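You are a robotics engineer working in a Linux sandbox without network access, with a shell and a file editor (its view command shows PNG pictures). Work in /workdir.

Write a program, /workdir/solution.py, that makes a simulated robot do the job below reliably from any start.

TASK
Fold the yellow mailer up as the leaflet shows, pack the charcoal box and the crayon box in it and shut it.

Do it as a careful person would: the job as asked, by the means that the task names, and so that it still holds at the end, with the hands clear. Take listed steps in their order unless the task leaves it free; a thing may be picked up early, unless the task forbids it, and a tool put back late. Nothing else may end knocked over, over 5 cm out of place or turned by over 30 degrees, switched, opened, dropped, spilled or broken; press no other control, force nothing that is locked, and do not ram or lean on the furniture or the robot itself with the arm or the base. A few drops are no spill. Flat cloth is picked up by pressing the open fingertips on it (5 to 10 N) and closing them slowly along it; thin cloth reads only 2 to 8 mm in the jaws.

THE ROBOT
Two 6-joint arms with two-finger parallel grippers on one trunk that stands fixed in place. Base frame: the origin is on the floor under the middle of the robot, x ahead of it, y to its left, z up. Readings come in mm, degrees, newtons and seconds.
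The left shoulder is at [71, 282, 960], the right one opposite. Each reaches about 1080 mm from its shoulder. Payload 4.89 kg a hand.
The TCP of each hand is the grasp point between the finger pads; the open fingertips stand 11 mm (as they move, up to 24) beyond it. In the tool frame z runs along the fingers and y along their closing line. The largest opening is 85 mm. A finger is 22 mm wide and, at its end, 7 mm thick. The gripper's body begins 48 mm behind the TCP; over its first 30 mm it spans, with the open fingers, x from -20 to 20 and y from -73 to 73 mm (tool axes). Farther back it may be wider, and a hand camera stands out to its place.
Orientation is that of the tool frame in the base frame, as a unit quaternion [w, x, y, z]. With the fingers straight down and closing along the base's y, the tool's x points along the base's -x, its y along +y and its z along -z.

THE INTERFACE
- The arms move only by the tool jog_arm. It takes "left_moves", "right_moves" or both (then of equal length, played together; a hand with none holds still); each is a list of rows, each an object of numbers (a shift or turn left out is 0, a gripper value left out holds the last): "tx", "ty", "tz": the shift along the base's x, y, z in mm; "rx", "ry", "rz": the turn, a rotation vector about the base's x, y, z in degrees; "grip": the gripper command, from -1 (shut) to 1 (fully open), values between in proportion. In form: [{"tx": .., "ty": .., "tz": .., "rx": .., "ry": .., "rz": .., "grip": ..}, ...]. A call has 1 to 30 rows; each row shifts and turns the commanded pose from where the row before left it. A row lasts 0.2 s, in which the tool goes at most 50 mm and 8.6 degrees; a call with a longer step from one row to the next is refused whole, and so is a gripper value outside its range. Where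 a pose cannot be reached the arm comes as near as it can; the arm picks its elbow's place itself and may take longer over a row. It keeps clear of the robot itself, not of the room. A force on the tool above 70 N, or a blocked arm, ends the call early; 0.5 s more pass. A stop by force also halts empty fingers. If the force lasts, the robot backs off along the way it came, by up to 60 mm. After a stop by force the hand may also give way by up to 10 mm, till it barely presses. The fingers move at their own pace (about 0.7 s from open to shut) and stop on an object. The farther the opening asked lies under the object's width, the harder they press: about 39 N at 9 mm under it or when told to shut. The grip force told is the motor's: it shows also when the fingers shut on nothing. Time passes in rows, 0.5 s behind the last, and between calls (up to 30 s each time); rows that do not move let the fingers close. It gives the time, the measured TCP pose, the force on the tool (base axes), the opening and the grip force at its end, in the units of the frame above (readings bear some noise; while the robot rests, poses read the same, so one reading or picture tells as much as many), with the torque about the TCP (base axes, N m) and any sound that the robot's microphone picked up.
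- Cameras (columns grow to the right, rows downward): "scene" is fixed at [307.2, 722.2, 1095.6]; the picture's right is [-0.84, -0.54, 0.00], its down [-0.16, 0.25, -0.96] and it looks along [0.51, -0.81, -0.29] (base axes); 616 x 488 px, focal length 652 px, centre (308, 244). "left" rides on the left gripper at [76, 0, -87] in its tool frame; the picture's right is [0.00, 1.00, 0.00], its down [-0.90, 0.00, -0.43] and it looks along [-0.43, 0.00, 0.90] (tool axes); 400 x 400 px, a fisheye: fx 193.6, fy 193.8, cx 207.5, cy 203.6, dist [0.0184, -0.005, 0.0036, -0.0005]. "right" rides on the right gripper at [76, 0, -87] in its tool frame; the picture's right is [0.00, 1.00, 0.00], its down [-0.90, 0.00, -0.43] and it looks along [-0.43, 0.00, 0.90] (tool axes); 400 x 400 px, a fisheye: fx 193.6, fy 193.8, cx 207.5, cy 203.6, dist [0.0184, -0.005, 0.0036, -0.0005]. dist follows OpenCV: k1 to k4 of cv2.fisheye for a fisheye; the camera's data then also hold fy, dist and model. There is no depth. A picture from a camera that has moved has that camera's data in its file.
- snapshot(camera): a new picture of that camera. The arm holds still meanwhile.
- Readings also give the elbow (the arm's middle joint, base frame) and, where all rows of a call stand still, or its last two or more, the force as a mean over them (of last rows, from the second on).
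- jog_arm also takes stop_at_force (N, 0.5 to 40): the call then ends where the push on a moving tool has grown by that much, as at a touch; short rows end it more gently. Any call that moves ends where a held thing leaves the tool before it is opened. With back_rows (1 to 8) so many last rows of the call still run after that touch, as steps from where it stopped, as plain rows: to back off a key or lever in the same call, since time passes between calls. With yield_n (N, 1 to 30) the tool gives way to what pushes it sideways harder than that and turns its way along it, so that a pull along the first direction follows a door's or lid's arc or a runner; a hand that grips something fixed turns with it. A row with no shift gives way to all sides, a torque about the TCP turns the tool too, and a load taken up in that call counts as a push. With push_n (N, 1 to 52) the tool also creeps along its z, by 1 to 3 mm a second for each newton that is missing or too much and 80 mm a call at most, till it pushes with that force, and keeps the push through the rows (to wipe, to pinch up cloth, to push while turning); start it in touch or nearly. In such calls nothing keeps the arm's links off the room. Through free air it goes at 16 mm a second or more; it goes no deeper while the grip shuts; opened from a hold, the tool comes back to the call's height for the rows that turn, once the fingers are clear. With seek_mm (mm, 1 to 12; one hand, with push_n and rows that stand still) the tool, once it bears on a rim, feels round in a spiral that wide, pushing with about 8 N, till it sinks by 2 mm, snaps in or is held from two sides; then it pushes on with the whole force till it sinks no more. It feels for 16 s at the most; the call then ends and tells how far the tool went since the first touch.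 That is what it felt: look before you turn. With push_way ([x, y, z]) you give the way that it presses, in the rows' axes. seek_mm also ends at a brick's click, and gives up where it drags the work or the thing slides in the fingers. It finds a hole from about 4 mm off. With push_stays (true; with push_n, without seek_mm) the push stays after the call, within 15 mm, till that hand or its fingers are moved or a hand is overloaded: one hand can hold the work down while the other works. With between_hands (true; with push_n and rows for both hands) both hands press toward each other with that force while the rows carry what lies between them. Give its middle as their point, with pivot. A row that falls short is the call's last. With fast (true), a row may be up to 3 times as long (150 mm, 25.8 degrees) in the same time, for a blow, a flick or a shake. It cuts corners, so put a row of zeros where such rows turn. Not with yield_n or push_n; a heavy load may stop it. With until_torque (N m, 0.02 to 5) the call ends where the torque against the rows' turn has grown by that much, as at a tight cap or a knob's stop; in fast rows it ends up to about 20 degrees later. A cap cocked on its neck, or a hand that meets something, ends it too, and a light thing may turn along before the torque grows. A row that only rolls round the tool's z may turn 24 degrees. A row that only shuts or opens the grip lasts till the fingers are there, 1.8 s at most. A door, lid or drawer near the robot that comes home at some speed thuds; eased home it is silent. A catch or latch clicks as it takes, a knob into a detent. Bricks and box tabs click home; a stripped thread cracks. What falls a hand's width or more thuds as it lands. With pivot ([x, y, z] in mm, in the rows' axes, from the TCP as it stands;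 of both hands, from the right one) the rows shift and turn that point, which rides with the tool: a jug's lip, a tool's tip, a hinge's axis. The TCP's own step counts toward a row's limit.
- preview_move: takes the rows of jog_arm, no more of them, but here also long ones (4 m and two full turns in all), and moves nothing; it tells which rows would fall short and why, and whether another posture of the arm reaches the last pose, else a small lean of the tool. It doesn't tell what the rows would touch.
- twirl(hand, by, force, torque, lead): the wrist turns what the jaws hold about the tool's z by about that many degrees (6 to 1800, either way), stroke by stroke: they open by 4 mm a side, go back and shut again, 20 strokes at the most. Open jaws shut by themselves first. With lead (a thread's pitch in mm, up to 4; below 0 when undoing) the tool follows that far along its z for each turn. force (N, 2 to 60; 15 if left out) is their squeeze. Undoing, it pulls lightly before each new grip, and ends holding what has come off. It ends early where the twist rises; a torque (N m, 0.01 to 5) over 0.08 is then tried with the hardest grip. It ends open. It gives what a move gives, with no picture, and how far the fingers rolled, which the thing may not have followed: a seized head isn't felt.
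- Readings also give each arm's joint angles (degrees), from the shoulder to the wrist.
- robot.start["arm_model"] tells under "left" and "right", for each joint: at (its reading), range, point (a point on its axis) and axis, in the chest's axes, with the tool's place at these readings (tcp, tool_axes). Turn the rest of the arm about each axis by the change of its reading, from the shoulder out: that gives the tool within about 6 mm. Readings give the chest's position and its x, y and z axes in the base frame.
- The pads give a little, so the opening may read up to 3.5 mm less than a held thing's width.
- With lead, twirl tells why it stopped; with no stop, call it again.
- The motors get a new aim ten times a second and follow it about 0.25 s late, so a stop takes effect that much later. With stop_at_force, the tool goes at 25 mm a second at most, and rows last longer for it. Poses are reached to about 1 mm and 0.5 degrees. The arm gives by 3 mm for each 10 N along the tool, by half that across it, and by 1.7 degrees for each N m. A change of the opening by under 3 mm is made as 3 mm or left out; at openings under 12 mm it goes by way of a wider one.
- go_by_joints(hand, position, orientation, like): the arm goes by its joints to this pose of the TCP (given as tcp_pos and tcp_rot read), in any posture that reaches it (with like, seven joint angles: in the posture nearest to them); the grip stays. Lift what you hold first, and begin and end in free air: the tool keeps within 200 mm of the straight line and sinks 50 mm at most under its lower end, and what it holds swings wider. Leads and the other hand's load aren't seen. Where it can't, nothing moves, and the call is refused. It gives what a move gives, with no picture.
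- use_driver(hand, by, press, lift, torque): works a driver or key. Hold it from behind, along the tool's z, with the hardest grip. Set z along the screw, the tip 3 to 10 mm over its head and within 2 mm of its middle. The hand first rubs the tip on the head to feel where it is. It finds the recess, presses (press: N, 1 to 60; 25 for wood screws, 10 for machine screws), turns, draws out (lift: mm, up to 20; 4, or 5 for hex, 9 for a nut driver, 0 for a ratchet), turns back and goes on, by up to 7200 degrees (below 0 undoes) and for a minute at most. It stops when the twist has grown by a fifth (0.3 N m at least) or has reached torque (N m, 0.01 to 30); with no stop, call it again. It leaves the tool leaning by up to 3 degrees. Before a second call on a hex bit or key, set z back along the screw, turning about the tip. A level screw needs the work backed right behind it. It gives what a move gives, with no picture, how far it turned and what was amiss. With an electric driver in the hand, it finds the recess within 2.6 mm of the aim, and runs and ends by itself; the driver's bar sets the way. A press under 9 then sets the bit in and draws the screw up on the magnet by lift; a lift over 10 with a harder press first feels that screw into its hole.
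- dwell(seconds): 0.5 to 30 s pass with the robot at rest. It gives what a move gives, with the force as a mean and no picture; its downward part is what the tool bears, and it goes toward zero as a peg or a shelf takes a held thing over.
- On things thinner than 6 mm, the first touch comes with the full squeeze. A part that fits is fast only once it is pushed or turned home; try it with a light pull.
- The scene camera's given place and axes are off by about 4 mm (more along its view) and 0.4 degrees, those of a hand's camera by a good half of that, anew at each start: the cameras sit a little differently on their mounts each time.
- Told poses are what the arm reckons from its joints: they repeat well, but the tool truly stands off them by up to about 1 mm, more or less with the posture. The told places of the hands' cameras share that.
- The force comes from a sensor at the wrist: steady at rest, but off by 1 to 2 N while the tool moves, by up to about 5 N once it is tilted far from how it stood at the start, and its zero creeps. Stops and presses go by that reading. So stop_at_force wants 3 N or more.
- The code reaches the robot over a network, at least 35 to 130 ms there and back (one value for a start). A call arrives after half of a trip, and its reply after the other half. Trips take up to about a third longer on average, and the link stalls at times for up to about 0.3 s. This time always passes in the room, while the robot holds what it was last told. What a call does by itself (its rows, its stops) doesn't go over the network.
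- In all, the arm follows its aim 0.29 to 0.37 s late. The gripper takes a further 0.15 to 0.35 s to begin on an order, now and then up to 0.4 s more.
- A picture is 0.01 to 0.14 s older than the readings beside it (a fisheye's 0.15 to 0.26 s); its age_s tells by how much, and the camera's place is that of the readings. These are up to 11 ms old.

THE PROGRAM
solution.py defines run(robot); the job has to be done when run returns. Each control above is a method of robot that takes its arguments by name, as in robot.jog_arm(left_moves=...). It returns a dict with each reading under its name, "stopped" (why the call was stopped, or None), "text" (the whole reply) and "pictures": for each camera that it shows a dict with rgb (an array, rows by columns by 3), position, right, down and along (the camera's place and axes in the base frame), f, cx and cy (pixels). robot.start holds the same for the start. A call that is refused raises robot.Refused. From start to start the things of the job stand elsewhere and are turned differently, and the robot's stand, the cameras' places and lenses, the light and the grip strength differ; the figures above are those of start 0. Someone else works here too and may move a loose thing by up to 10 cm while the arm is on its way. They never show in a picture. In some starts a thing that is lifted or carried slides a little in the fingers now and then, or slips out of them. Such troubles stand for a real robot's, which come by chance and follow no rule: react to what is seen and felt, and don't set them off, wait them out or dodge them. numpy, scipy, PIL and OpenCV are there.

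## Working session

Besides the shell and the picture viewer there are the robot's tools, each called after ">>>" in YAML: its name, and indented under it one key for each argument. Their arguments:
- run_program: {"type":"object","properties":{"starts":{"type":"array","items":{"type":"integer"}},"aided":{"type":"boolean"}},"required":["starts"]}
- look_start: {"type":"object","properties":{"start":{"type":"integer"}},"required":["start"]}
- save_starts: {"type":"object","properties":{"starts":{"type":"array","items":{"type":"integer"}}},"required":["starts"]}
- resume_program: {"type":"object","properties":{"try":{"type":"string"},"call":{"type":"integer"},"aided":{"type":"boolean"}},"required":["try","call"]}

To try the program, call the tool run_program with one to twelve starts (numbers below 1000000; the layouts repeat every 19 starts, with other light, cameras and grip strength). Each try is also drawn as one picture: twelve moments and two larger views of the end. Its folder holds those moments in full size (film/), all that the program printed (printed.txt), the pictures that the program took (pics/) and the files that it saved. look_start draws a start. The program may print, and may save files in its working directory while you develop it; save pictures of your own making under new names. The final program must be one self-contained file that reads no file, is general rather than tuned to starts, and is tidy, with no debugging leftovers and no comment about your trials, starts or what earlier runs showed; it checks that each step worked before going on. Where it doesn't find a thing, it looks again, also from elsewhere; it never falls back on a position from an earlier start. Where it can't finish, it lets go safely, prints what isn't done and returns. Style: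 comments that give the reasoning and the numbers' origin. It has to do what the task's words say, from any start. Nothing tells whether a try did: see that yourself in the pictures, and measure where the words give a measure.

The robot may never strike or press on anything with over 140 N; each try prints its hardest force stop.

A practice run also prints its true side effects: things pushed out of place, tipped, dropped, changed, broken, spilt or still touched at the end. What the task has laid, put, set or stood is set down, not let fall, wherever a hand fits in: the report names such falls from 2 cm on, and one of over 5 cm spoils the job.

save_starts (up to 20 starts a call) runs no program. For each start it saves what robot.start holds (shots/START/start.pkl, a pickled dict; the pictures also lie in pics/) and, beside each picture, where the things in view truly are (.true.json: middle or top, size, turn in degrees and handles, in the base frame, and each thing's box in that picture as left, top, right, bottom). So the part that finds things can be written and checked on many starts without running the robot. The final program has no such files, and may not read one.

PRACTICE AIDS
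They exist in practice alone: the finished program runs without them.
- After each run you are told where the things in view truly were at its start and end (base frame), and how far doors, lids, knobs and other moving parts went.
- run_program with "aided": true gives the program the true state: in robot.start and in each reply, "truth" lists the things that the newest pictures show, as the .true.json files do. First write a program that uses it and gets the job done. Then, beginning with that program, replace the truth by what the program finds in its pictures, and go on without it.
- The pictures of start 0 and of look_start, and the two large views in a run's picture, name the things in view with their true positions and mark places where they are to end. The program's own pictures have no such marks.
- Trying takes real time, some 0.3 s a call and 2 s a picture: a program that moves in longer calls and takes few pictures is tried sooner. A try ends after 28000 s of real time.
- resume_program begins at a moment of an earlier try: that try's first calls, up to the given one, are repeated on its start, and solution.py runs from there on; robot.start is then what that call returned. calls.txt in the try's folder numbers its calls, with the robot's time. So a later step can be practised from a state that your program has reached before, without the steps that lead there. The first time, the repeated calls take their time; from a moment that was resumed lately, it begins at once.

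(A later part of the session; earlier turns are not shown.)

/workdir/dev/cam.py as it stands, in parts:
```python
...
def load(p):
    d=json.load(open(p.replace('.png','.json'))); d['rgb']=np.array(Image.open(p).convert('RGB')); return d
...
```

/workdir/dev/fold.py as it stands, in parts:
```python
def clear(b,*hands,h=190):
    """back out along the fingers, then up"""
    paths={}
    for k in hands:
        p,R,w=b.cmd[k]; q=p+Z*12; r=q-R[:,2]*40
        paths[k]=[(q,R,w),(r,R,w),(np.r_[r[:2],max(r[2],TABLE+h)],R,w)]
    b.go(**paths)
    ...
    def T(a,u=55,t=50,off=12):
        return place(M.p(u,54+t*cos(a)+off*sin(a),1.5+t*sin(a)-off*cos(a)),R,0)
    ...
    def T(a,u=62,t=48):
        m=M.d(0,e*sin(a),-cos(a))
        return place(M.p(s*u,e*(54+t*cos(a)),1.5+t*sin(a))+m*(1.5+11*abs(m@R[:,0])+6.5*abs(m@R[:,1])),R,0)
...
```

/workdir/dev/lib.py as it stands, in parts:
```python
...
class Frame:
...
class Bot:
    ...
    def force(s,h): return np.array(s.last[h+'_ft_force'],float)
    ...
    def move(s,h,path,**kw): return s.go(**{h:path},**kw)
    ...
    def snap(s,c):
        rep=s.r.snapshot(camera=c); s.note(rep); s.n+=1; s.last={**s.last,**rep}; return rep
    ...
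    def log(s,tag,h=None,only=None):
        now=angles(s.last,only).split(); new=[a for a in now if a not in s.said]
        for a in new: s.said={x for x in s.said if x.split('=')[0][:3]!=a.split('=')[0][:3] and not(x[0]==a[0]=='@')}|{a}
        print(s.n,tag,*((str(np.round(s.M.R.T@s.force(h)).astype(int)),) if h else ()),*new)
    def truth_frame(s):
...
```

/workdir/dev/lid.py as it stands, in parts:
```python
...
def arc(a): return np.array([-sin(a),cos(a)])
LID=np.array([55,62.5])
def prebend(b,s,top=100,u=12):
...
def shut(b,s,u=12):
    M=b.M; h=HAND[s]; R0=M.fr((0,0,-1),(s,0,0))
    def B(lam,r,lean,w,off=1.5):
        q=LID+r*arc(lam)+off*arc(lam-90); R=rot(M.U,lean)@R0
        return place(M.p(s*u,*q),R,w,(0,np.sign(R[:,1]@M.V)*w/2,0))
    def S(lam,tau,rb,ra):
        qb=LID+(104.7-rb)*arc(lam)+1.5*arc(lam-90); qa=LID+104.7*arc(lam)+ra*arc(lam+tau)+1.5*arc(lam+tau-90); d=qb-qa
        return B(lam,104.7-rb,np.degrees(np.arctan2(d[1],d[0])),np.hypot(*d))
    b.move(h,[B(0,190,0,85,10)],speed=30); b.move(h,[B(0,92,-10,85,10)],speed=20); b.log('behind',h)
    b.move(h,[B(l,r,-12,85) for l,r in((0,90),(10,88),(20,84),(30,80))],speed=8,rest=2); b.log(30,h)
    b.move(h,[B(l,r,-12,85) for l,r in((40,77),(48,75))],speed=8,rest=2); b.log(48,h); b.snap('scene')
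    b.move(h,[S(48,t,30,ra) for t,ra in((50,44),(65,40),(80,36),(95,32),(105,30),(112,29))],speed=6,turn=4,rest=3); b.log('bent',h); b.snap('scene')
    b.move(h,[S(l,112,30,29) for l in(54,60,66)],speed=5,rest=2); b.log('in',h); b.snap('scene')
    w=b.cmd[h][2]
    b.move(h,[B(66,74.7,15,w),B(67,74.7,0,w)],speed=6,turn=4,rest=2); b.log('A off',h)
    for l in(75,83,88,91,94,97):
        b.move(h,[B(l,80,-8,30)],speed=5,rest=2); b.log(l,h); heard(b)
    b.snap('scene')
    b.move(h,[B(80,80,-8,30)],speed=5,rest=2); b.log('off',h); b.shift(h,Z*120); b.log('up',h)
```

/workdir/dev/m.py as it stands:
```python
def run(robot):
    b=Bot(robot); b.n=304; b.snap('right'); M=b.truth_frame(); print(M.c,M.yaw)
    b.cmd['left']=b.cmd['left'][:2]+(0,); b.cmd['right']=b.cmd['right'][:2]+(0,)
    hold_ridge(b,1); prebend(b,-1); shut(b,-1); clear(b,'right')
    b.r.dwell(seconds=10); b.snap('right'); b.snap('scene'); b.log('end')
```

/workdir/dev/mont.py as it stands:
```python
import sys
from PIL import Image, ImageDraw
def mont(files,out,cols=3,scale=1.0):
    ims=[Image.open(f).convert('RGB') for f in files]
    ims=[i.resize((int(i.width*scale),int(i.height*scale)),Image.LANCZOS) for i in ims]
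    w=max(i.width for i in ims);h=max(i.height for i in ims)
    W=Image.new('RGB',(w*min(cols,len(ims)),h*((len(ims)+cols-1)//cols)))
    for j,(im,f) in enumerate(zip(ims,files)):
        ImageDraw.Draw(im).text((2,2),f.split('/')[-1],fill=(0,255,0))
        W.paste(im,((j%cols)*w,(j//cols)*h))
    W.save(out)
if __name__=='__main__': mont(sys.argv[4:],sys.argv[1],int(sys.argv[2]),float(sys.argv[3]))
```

View /workdir/v/m.png

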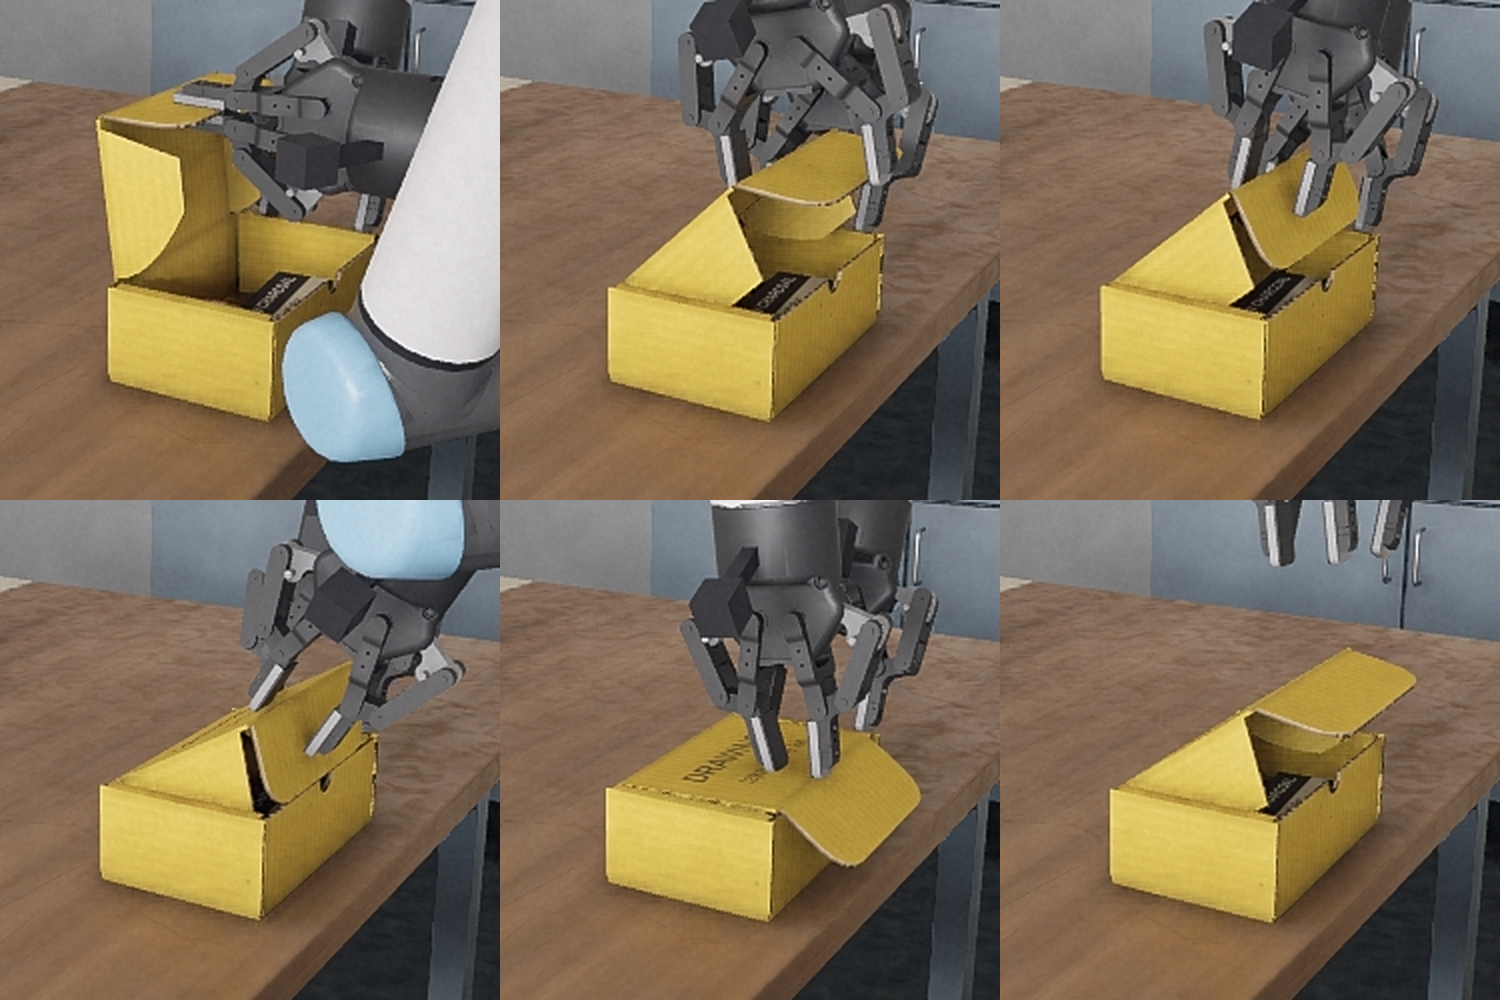

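```bash
cd /workdir && python3 - <<'EOF'
s=open('dev/lib.py').read()
s=s.replace("""*((str(np.round(s.M.R.T@s.force(h)).astype(int)),) if h else ()),*new)""","""*((' '.join(k[0]+','.join(str(int(round(x))) for x in s.M.R.T@s.force(k)) for k in('left','right')),) if h else ()),*new)""")
open('dev/lib.py','w').write(s)
s=open('dev/lid.py').read()
s=s.replace("LID=np.array([55,62.5])","LID=np.array([53.5,62.5])")
s=s.replace("""    b.move(h,[S(48,t,30,ra) for t,ra in((50,44),(65,40),(80,36),(95,32),(105,30),(112,29))],speed=6,turn=4,rest=3); b.log('bent',h); b.snap('scene')
    b.move(h,[S(l,112,30,29) for l in(54,60,66)],speed=5,rest=2); b.log('in',h); b.snap('scene')
""","""    for t,ra in((50,44),(65,40),(80,36),(95,32),(105,30),(117,29)):
        b.move(h,[S(48,t,30,ra)],speed=6,turn=4,rest=3); b.log(('bent',t,round(b.cmd[h][2]),b.last[h+'_width']),h)
    b.snap('scene')
    for l in(54,60,66): b.move(h,[S(l,117,30,29)],speed=5,rest=2); b.log(('in',l),h)
    b.snap('scene')
""")
open('dev/lid.py','w').write(s)
open('dev/m.py','w').write('''def run(robot):
    b=Bot(robot); b.n=318; b.M=M=Frame((645,-8),-89)
    b.cmd['left']=b.cmd['left'][:2]+(20,); b.cmd['right']=b.cmd['right'][:2]+(64,); b.log('start','left')
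    shut(b,-1); clear(b,'right')
    b.r.dwell(seconds=10); b.snap('right'); b.snap('scene'); b.log('end')
''')
EOF
./mk.sh dev/lib.py dev/setup.py dev/fold.py dev/pack.py dev/lid.py dev/m.py; sed -n 300,322p runs/025_start0/calls.txt
```

```text
300 649.9 s snapshot
301 654.5 s dwell
302 657.5 s jog_arm
303 657.6 s snapshot
304 661.9 s jog_arm
305 663.6 s jog_arm
306 665.0 s jog_arm
307 666.4 s jog_arm
308 668.1 s jog_arm
309 670.5 s jog_arm
310 672.6 s jog_arm
311 676.2 s jog_arm
312 680.0 s jog_arm
313 680.1 s snapshot
314 683.3 s jog_arm
315 685.8 s jog_arm
316 687.3 s jog_arm
317 689.5 s jog_arm
318 691.3 s jog_arm
319 693.9 s jog_arm
320 695.9 s jog_arm
321 696.0 s snapshot
322 699.2 s jog_arm
```

```bash
cd /workdir && sed -i 's/b.n=318/b.n=316/' dev/m.py && ./mk.sh dev/lib.py dev/setup.py dev/fold.py dev/pack.py dev/lid.py dev/m.py
```

```text
(no output)
```

>>> resume_program:
  try: "025_start0"
  call: 316
  aided: true

```text
start 0: the program ran to its end; ended at 742 s after 31 calls; force stops 0; side effects: none; picture: runs/026_start0/film.png
truly, at the start (base frame, mm): yellow mailer middle [758.0, -20.0, 741.0], turned 27.0 degrees; charcoal box middle [812.0, 296.0, 748.0], turned -58.0 degrees; yellow mailer inside top [756.0, -17.0, 743.0], turned 27.0 degrees; crayon box middle [900.0, -337.0, 748.0], turned -11.0 degrees; yellow mailer tuck flap middle [647.0, 200.0, 741.0], turned to -0.0 degrees (shut 90.0, open 0.0); yellow mailer right lid wing middle [773.0, 175.0, 741.0], turned to 0.0 degrees (shut 90.0, open 0.0); yellow mailer left inner wall middle [589.0, -105.0, 741.0], turned to 0.0 degrees (shut 90.0, open 0.0); yellow mailer lid middle [682.0, 129.0, 741.0], turned to -0.0 degrees (shut 90.0, open 0.0);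 yellow mailer left wall top middle [619.0, -90.0, 741.0], turned to -0.0 degrees (shut 90.0, open 0.0); yellow mailer left front ear middle [696.0, -145.0, 741.0], turned to -0.0 degrees (shut 90.0, open 0.0); yellow mailer left outer wall middle [649.0, -75.0, 741.0], turned to -0.0 degrees (shut 90.0, open 0.0); yellow mailer left lid wing middle [591.0, 84.0, 741.0], turned to 0.0 degrees (shut 90.0, open 0.0); yellow mailer right back ear middle [820.0, 104.0, 741.0], turned to 0.0 degrees (shut 90.0, open 0.0); yellow mailer back wall middle [720.0, 55.0, 741.0], turned to -0.0 degrees (shut 90.0, open 0.0); yellow mailer left back ear middle [621.0, 4.0, 741.0], turned to 0.0 degrees (shut 90.0, open 0.0); yellow mailer front wall middle [795.0, -96.0, 741.0], turned to 0.0 degrees (shut 90.0, open 0.0)
truly, at the end (base frame, mm): yellow mailer middle [646.0, -5.0, 741.0], turned -87.0 degrees; charcoal box middle [628.0, -1.0, 768.0], turned -83.0 degrees; yellow mailer inside top [650.0, -5.0, 743.0], turned -87.0 degrees; crayon box middle [652.0, -6.0, 751.0], turned 2.0 degrees; yellow mailer right wall top middle [650.0, -92.0, 803.0], turned to 80.7 degrees (shut 90.0, open 0.0); yellow mailer right lid wing middle [651.0, -83.0, 778.0], turned to 93.9 degrees (shut 90.0, open 0.0); yellow mailer right outer wall middle [650.0, -96.0, 772.0], turned to 89.6 degrees (shut 90.0, open 0.0); yellow mailer right inner wall middle [650.0, -89.0, 774.0], turned to 98.5 degrees (shut 90.0, open 0.0); yellow mailer lid middle [646.0, -5.0, 800.0], turned to 91.4 degrees (shut 90.0, open 0.0); yellow mailer left wall top middle [642.0, 83.0, 803.0], turned to 80.4 degrees (shut 90.0, open 0.0); yellow mailer front wall middle [592.0, -7.0, 772.0], turned to 89.3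 degrees (shut 90.0, open 0.0); yellow mailer tuck flap middle [595.0, -7.0, 771.0], turned to 88.1 degrees (shut 90.0, open 0.0); yellow mailer left lid wing middle [643.0, 73.0, 778.0], turned to 93.9 degrees (shut 90.0, open 0.0); yellow mailer left inner wall middle [642.0, 79.0, 774.0], turned to 98.8 degrees (shut 90.0, open 0.0); yellow mailer back wall middle [699.0, -2.0, 772.0], turned to 91.1 degrees (shut 90.0, open 0.0); yellow mailer left outer wall middle [642.0, 86.0, 772.0], turned to 89.6 degrees (shut 90.0, open 0.0)
truly, parts that move: yellow mailer tuck flap turns from 90 (shut) to 0 (open) degrees: -0 at the start, -0.1 to 108 on the way, 88.1 at the end; yellow mailer right lid wing turns from 90 (shut) to 0 (open) degrees: 0 at the start, 0 to 94 on the way, 93.9 at the end; yellow mailer left inner wall turns from 90 (shut) to 0 (open) degrees: 0 at the start, 0 to 98.8 on the way, 98.8 at the end; yellow mailer lid turns from 90 (shut) to 0 (open) degrees: -0 at the start, -4.5 to 91.5 on the way, 91.4 at the end; yellow mailer left wall top turns from 90 (shut) to 0 (open) degrees: -0 at the start, -0 to 80.4 on the way, 80.4 at the end; yellow mailer left front ear turns from 90 (shut) to 0 (open) degrees: -0 at the start, -0 to -0 on the way, -0 at the end; yellow mailer left outer wall turns from 90 (shut) to 0 (open) degrees: -0 at the start, -0 to 89.6 on the way, 89.6 at the end; yellow mailer left lid wing turns from 90 (shut) to 0 (open) degrees: 0 at the start, 0 to 94 on the way, 93.9 at the end
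316 start l0,1,0 r1,-2,22 @645,-8,-89 B=90 F=90 Li=99 Lo=90 Lt=80 Lw=94 Ri=99 Ro=90 Rt=81 Rw=94 lid=0 tuck=51
318 behind l0,0,0 r0,-2,23
319 30 l-1,2,2 r0,-2,22 B=91 lid=27
320 48 l0,1,3 r1,-2,22 lid=44
322 ('bent', 50, 69, 69.5) l1,-1,2 r0,-3,22 tuck=53
323 ('bent', 65, 61, 59.0) l-1,-1,1 r1,-2,22 lid=47 tuck=64
324 ('bent', 80, 53, 52.9) l1,-1,2 r1,-2,22 lid=45 tuck=79
325 ('bent', 95, 44, 44.3) l-1,-2,2 r1,-3,22 lid=46 tuck=91
326 ('bent', 105, 39, 40.0) l-2,-2,3 r0,-2,22 tuck=99
STOP 327 stopped in row 5 (left hand): the held thing left the tool; the commanded pose is now the measured one
328 ('bent', 117, 33, 33.8) l-1,-3,4 r0,0,3 @648,-8,-89 B=90 Ri=98 lid=48 tuck=107
330 ('in', 54) l-2,-1,3 r0,0,3 @649,-8,-89 B=91 lid=54
331 ('in', 60) l-1,-2,2 r0,0,3 @650,-7,-89 lid=60 tuck=106
332 ('in', 66) l0,1,2 r0,0,3 @651,-7,-89 lid=66 tuck=104
334 A off l0,0,0 r0,-1,2 @650,-7,-89 F=89 lid=67
335 75 l0,0,1 r0,-1,2 @646,-5,-87 lid=74 tuck=102
336 83 l0,0,2 r0,-1,1 lid=81 tuck=97
337 88 l0,-1,2 r0,-1,1 lid=87 tuck=92
338 91 l0,-1,2 r0,-1,1 lid=91 tuck=89
339 94 l0,0,6 r0,-1,1 lid=92 tuck=88
340 97 l-1,3,11 r1,0,1 lid=91
342 off l0,0,-1 r1,-1,1
343 up l0,0,0 r1,-1,1
346 end
```

```bash
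cd /workdir
for r in 012 013 014 015 016 017 018 019 020 021 022 023; do echo "== $r"; sed -n '/^def run/,$p' runs/${r}_start0/solution.py | cut -c1-260; done
```

```text
== 012
def run(robot):
    b=Bot(robot); setup(b)
== 013
def run(robot):
    b=Bot(robot); b.n=35; b.snap('left'); b.M=Frame((642,-1.3),-89.0)
    back_wall(b); front_wall(b)
== 014
def run(robot):
    b=Bot(robot); b.n=89; b.snap('scene'); b.M=Frame((645,-3),-87.3); b.cmd['left']=b.cmd['left'][:2]+(0,)
    p,R,w=b.cmd['right']; b.cmd['right']=(p,R,85)
    ear(b,1,-1); ear(b,1,1); b.snap('scene');b.snap('right'); b.log('end')
== 015
def run(robot):
    b=Bot(robot); b.n=107; b.M=Frame((645,-3),-87.3); M=b.M
    for h in('left','right'): b.cmd[h]=b.cmd[h][:2]+(0,)
    clear(b,'left'); b.shift('left',M.d(-150,-20,0)); b.snap('scene')
    hold_in(b,1); ear(b,-1,-1,81,150); ear(b,-1,1,76,150); b.snap('scene'); b.snap('left'); b.log('ears')
    side(b,-1); roll(b,-1)
== 016
def run(robot):
    b=Bot(robot); b.n=107; b.M=Frame((642,-2.3),-87.3); M=b.M
    for h in('left','right'): b.cmd[h]=b.cmd[h][:2]+(0,)
    clear(b,'left'); b.shift('left',M.d(-150,-20,0)); b.snap('scene')
    hold_in(b,1); ear(b,-1,-1,81,150); ear(b,-1,1,76,150); b.snap('scene'); b.snap('left'); b.log('ears')
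    side(b,-1); roll(b,-1)
== 017
def run(robot):
    b=Bot(robot); b.n=151; b.M=Frame((642.6,-2.3),-87.3); M=b.M
    for h in('left','right'): b.cmd[h]=b.cmd[h][:2]+(0,)
    roll(b,-1)
== 018
def run(robot):
    b=Bot(robot); b.n=151; b.M=Frame((642.6,-2.3),-87.3); M=b.M
    for h in('left','right'): b.cmd[h]=b.cmd[h][:2]+(0,)
    p0=b.cmd['left']; b.shift('left',Z*100)
    nudge(b,-1,-1,(90,95,100)); b.shift('left',M.d(-100,0,0)); nudge(b,-1,1,(90,95,100))
    b.travel('left',[(p0[0]+Z*100,p0[1],0),p0])
    roll(b,-1)
== 019
def run(robot):
    b=Bot(robot); b.n=170; b.M=Frame((642,-2),-85.2); M=b.M
    for h in('left','right'): b.cmd[h]=b.cmd[h][:2]+(0,)
    b.snap('left')
    roll(b,-1)
== 020
def run(robot):
    b=Bot(robot); b.n=170; b.M=Frame((642,-2),-85.2); M=b.M
    for h in('left','right'): b.cmd[h]=b.cmd[h][:2]+(0,)
    b.snap('left')
    roll(b,-1)
== 021
def run(robot):
    b=Bot(robot); b.n=188; b.M=Frame((642,-2),-85.2); M=b.M
    R=M.fr((0,sin(5),-1),(0,-1,0)); h='left'
    b.cmd['left']=place(M.p(-87.5,0,25),R,7); b.cmd['right']=b.cmd['right'][:2]+(0,)
    for w,hh in((5,23),(5,20),(5,17)):
        b.move(h,[place(M.p(-87.5,0,hh),R,w)],rest=4); b.log((w,hh,b.last[h+'_width'],b.last[h+'_finger_force']),h); heard(b)
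    print(b.last.keys())
    clear(b,'right'); b.shift('right',M.d(120,-20,0)); b.snap('right'); b.log('out')
    side(b,1); roll(b,1); let_go(b,1); let_go(b,-1)
    b.snap('left'); b.snap('right'); b.snap('scene'); b.log('end')
== 022
def run(robot):
    b=Bot(robot); b.n=194; b.M=Frame((642.3,-2),-85.2); M=b.M
    R=M.fr((0,sin(5),-1),(0,-1,0))
    b.cmd['left']=place(M.p(-87.5,0,17),R,5); b.cmd['right']=b.cmd['right'][:2]+(0,)
    b.move('left',[place(M.p(-87.5,0,21),R,5)],speed=3)
    def W(a,r,w):
        d=M.d(cos(a),-sin(a),0); R=frame(-d*cos(25)-Z*sin(25),Z)
        return place(M.p(79.8,59.9,120)+d*r,R,w)
    b.travel('right',[W(28,120,40),W(28,22,40),W(28,22,0)],rest=3); b.log('pinch','right')
    for a in(10,-5,-15,-25):
        b.move('right',[W(a,22,0)],turn=4,rest=3); b.log(a,'right')
    b.move('right',[W(-5,22,0),W(-5,22,30)],rest=3); b.log('open'); b.move('right',[W(-5,120,30)]); b.shift('right',Z*40)
    side(b,1); roll(b,1); let_go(b,1); let_go(b,-1)
    b.snap('left'); b.snap('right'); b.snap('scene'); b.log('end')
== 023
def run(robot):
    b=Bot(robot); b.n=204; b.M=Frame((644,-1.5),-85); M=b.M
    R=M.fr((0,sin(5),-1),(0,-1,0))
    b.cmd['left']=place(Frame((642.3,-2),-85.2).p(-87.5,0,21),R,5); b.cmd['right']=b.cmd['right'][:2]+(30,)
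    let_go(b,-1); b.snap('left'); b.log('free'); hold_in(b,-1); b.snap('right')
    side(b,1); roll(b,1); let_go(b,1); clear(b,'left'); b.shift('left',M.d(-150,-20,0))
    b.snap('left'); b.snap('right'); b.snap('scene'); b.log('end')
```

```bash
cd /workdir && python3 - <<'EOF'
import json,glob
for s in range(19):
    T={}
    for f in glob.glob(f'shots/{s}/pics/*.true.json'):
        d=json.load(open(f))
        for t in (d if isinstance(d,list) else d.get('things',d)):
            T[t['name']]=t
    if s==0: print(T['yellow mailer']); print(T['crayon box']); print([k for k in T if 'yellow' not in k])
    print(s,*[(n[:7],T[n].get('size'),T[n].get('centre'),T[n].get('yaw')) for n in('yellow mailer','charcoal box','crayon box') if n in T])
EOF
```

```text
{'name': 'yellow mailer', 'centre': [758.0, -20.0, 741.0], 'size': [181.0, 108.0, 3.0], 'yaw': 27.0, 'tilt': 0, 'foot_top_z': [740.0, 743.0], 'box': [44, 155, 105, 235]}
{'name': 'crayon box', 'centre': [900.0, -337.0, 748.0], 'size': [85.0, 48.0, 17.0], 'yaw': -11.0, 'tilt': 0, 'foot_top_z': [740.0, 757.0], 'box': [13, 224, 30, 250]}
['charcoal box', 'crayon box']
0 ('yellow ', [181.0, 108.0, 3.0], [758.0, -20.0, 741.0], 27.0) ('charcoa', [125.0, 40.0, 17.0], [812.0, 296.0, 748.0], -58.0) ('crayon ', [85.0, 48.0, 17.0], [900.0, -337.0, 748.0], -11.0)
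1 ('yellow ', [181.0, 108.0, 3.0], [630.0, 72.0, 741.0], -80.0) ('charcoa', [125.0, 40.0, 17.0], [792.0, 329.0, 748.0], 64.0) ('crayon ', [85.0, 48.0, 17.0], [685.0, -235.0, 748.0], 79.0)
2 ('yellow ', [181.0, 108.0, 3.0], [717.0, -40.0, 741.0], -128.0) ('charcoa', [125.0, 40.0, 17.0], [861.0, 270.0, 748.0], -97.0) ('crayon ', [85.0, 48.0, 17.0], [693.0, -296.0, 748.0], -172.0)
3 ('yellow ', [181.0, 108.0, 3.0], [711.0, 14.0, 741.0], -26.0) ('charcoa', [125.0, 40.0, 17.0], [639.0, 381.0, 748.0], -98.0) ('crayon ', [85.0, 48.0, 17.0], [620.0, -418.0, 748.0], 72.0)
4 ('yellow ', [181.0, 108.0, 3.0], [650.0, -6.0, 741.0], -79.0) ('charcoa', [125.0, 40.0, 17.0], [714.0, 335.0, 748.0], -7.0) ('crayon ', [85.0, 48.0, 17.0], [582.0, -315.0, 748.0], -47.0)
5 ('yellow ', [181.0, 108.0, 3.0], [698.0, 84.0, 741.0], 121.0) ('charcoa', [125.0, 40.0, 17.0], [834.0, 260.0, 748.0], -156.0) ('crayon ', [85.0, 48.0, 17.0], [720.0, -353.0, 748.0], 138.0)
6 ('yellow ', [181.0, 108.0, 3.0], [707.0, 52.0, 741.0], -61.0) ('charcoa', [125.0, 40.0, 17.0], [688.0, 355.0, 748.0], -108.0) ('crayon ', [85.0, 48.0, 17.0], [789.0, -286.0, 748.0], 171.0)
7 ('yellow ', [181.0, 108.0, 3.0], [631.0, 43.0, 741.0], -92.0) ('charcoa', [125.0, 40.0, 17.0], [793.0, 324.0, 748.0], -100.0) ('crayon ', [85.0, 48.0, 17.0], [793.0, -208.0, 748.0], 114.0)
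8 ('yellow ', [181.0, 108.0, 3.0], [677.0, 42.0, 741.0], -151.0) ('charcoa', [125.0, 40.0, 17.0], [763.0, 326.0, 748.0], 3.0) ('crayon ', [85.0, 48.0, 17.0], [736.0, -369.0, 748.0], -155.0)
9 ('yellow ', [181.0, 108.0, 3.0], [691.0, 82.0, 741.0], -127.0) ('charcoa', [125.0, 40.0, 17.0], [671.0, 371.0, 748.0], -43.0) ('crayon ', [85.0, 48.0, 17.0], [781.0, -293.0, 748.0], 105.0)
10 ('yellow ', [181.0, 108.0, 3.0], [772.0, -80.0, 741.0], -11.0) ('charcoa', [125.0, 40.0, 17.0], [688.0, 325.0, 748.0], 42.0) ('crayon ', [85.0, 48.0, 17.0], [755.0, -303.0, 748.0], 160.0)
11 ('yellow ', [181.0, 108.0, 3.0], [665.0, -51.0, 741.0], -70.0) ('charcoa', [125.0, 40.0, 17.0], [684.0, 391.0, 748.0], 33.0) ('crayon ', [85.0, 48.0, 17.0], [652.0, -408.0, 748.0], 57.0)
12 ('yellow ', [181.0, 108.0, 3.0], [634.0, 36.0, 741.0], -97.0) ('charcoa', [125.0, 40.0, 17.0], [817.0, 216.0, 748.0], -14.0) ('crayon ', [85.0, 48.0, 17.0], [790.0, -199.0, 748.0], 34.0)
13 ('yellow ', [181.0, 108.0, 3.0], [738.0, 66.0, 741.0], -124.0) ('charcoa', [125.0, 40.0, 17.0], [653.0, 277.0, 748.0], 35.0) ('crayon ', [85.0, 48.0, 17.0], [652.0, -209.0, 748.0], -75.0)
14 ('yellow ', [181.0, 108.0, 3.0], [696.0, 173.0, 741.0], -81.0) ('charcoa', [125.0, 40.0, 17.0], [873.0, 408.0, 748.0], 21.0) ('crayon ', [85.0, 48.0, 17.0], [829.0, -46.0, 748.0], 84.0)
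15 ('yellow ', [181.0, 108.0, 3.0], [682.0, 83.0, 741.0], -95.0) ('charcoa', [125.0, 40.0, 17.0], [848.0, 355.0, 748.0], 118.0) ('crayon ', [85.0, 48.0, 17.0], [667.0, -207.0, 748.0], 8.0)
16 ('yellow ', [181.0, 108.0, 3.0], [674.0, 23.0, 741.0], -91.0) ('charcoa', [125.0, 40.0, 17.0], [793.0, 271.0, 748.0], 59.0) ('crayon ', [85.0, 48.0, 17.0], [806.0, -187.0, 748.0], -43.0)
17 ('yellow ', [181.0, 108.0, 3.0], [760.0, 2.0, 741.0], 64.0) ('charcoa', [125.0, 40.0, 17.0], [684.0, 341.0, 748.0], 85.0) ('crayon ', [85.0, 48.0, 17.0], [792.0, -284.0, 748.0], -12.0)
18 ('yellow ', [181.0, 108.0, 3.0], [684.0, -36.0, 741.0], -66.0) ('charcoa', [125.0, 40.0, 17.0], [699.0, 319.0, 748.0], 85.0) ('crayon ', [85.0, 48.0, 17.0], [868.0, -338.0, 748.0], -64.0)
```

```bash
cd /workdir && python3 dev/mont.py v/m.png 7 0.55 shots/{0,1,2,3,4,5,6,7,8,9,10,11,12,13,14,15,16,17,18}/pics/000_left.png shots/{0,1,2,3,4,5,6,7,8}/pics/000_right.png
```

```text
(no output)
```

View /workdir/v/m.png

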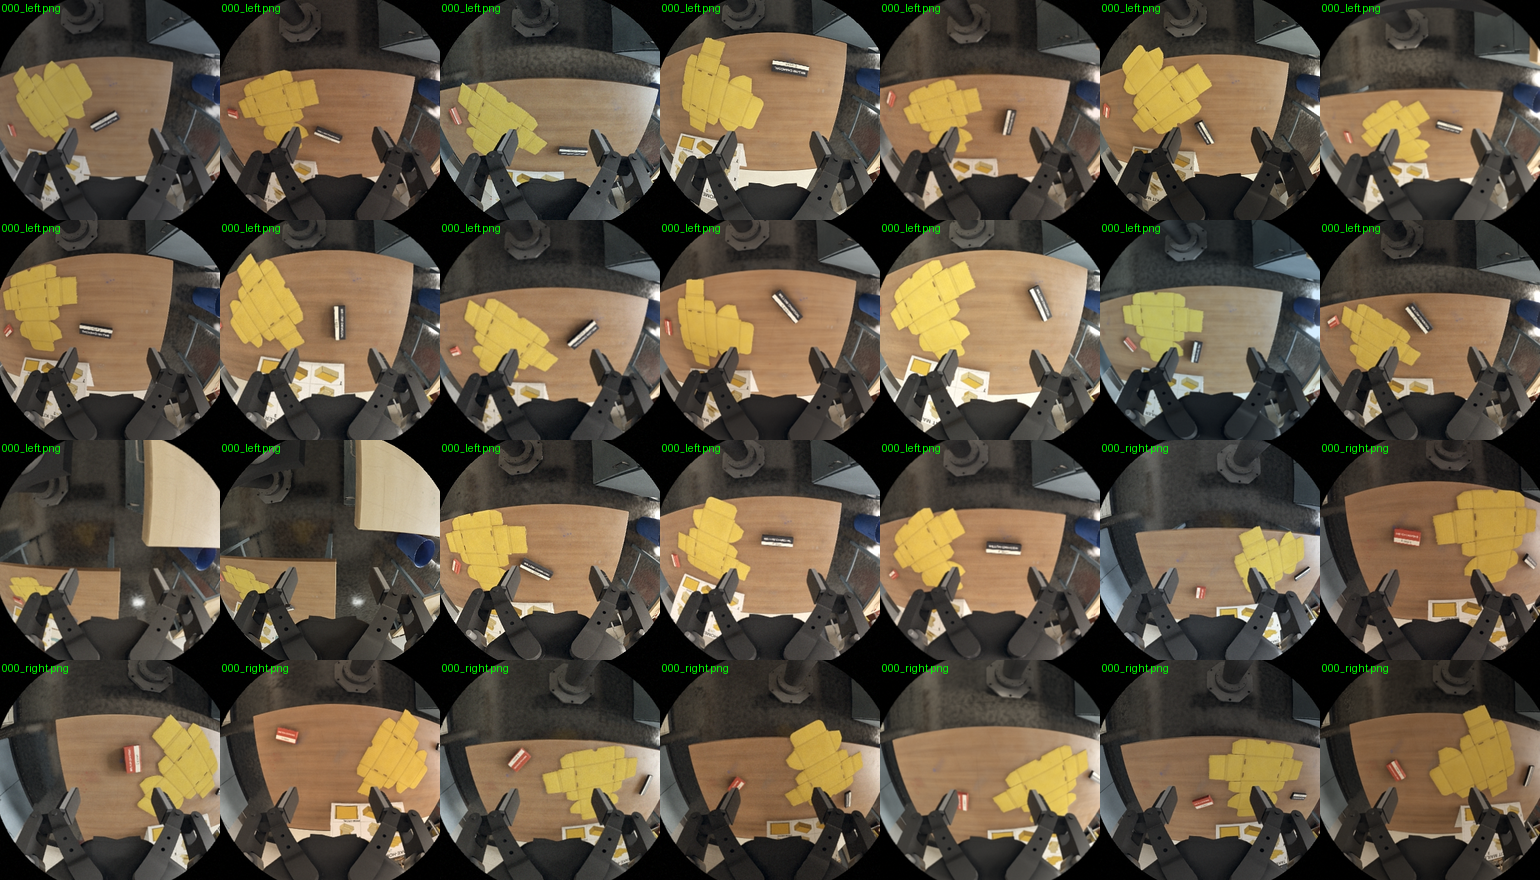

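```bash
cd /workdir && cat > dev/e5.py <<'EOF'
import sys; sys.path.insert(0,'dev')
from cam import *
import glob
fs=[f'shots/{s}/pics/000_{c}.png' for s,c in((0,'left'),(0,'right'),(3,'right'),(12,'left'),(2,'left'),(8,'right'))]+['runs/024_start0/pics/307_right.png','runs/024_start0/pics/336_left.png','runs/024_start0/pics/361_right.png']+sorted(glob.glob('runs/015_start0/pics/*left.png'))[-1:]
out=[]
for f in fs:
    im=load(f)['rgb']; l=np.log(cv2.GaussianBlur(im.astype(np.float32),(0,0),.7)+12)
    y=2*l[...,1]-l[...,0]-l[...,2]
    g=cv2.applyColorMap(np.clip((y+.4)/1.4*255,0,255).astype(np.uint8),cv2.COLORMAP_JET)[...,::-1]
    out.append(np.vstack([im,g]))
W=np.vstack([np.hstack(out[:5]),np.hstack(out[5:])])
Image.fromarray(W).resize((1500,1200)).save('v/m.png')
EOF
python3 dev/e5.py
```

```text
(no output)
```

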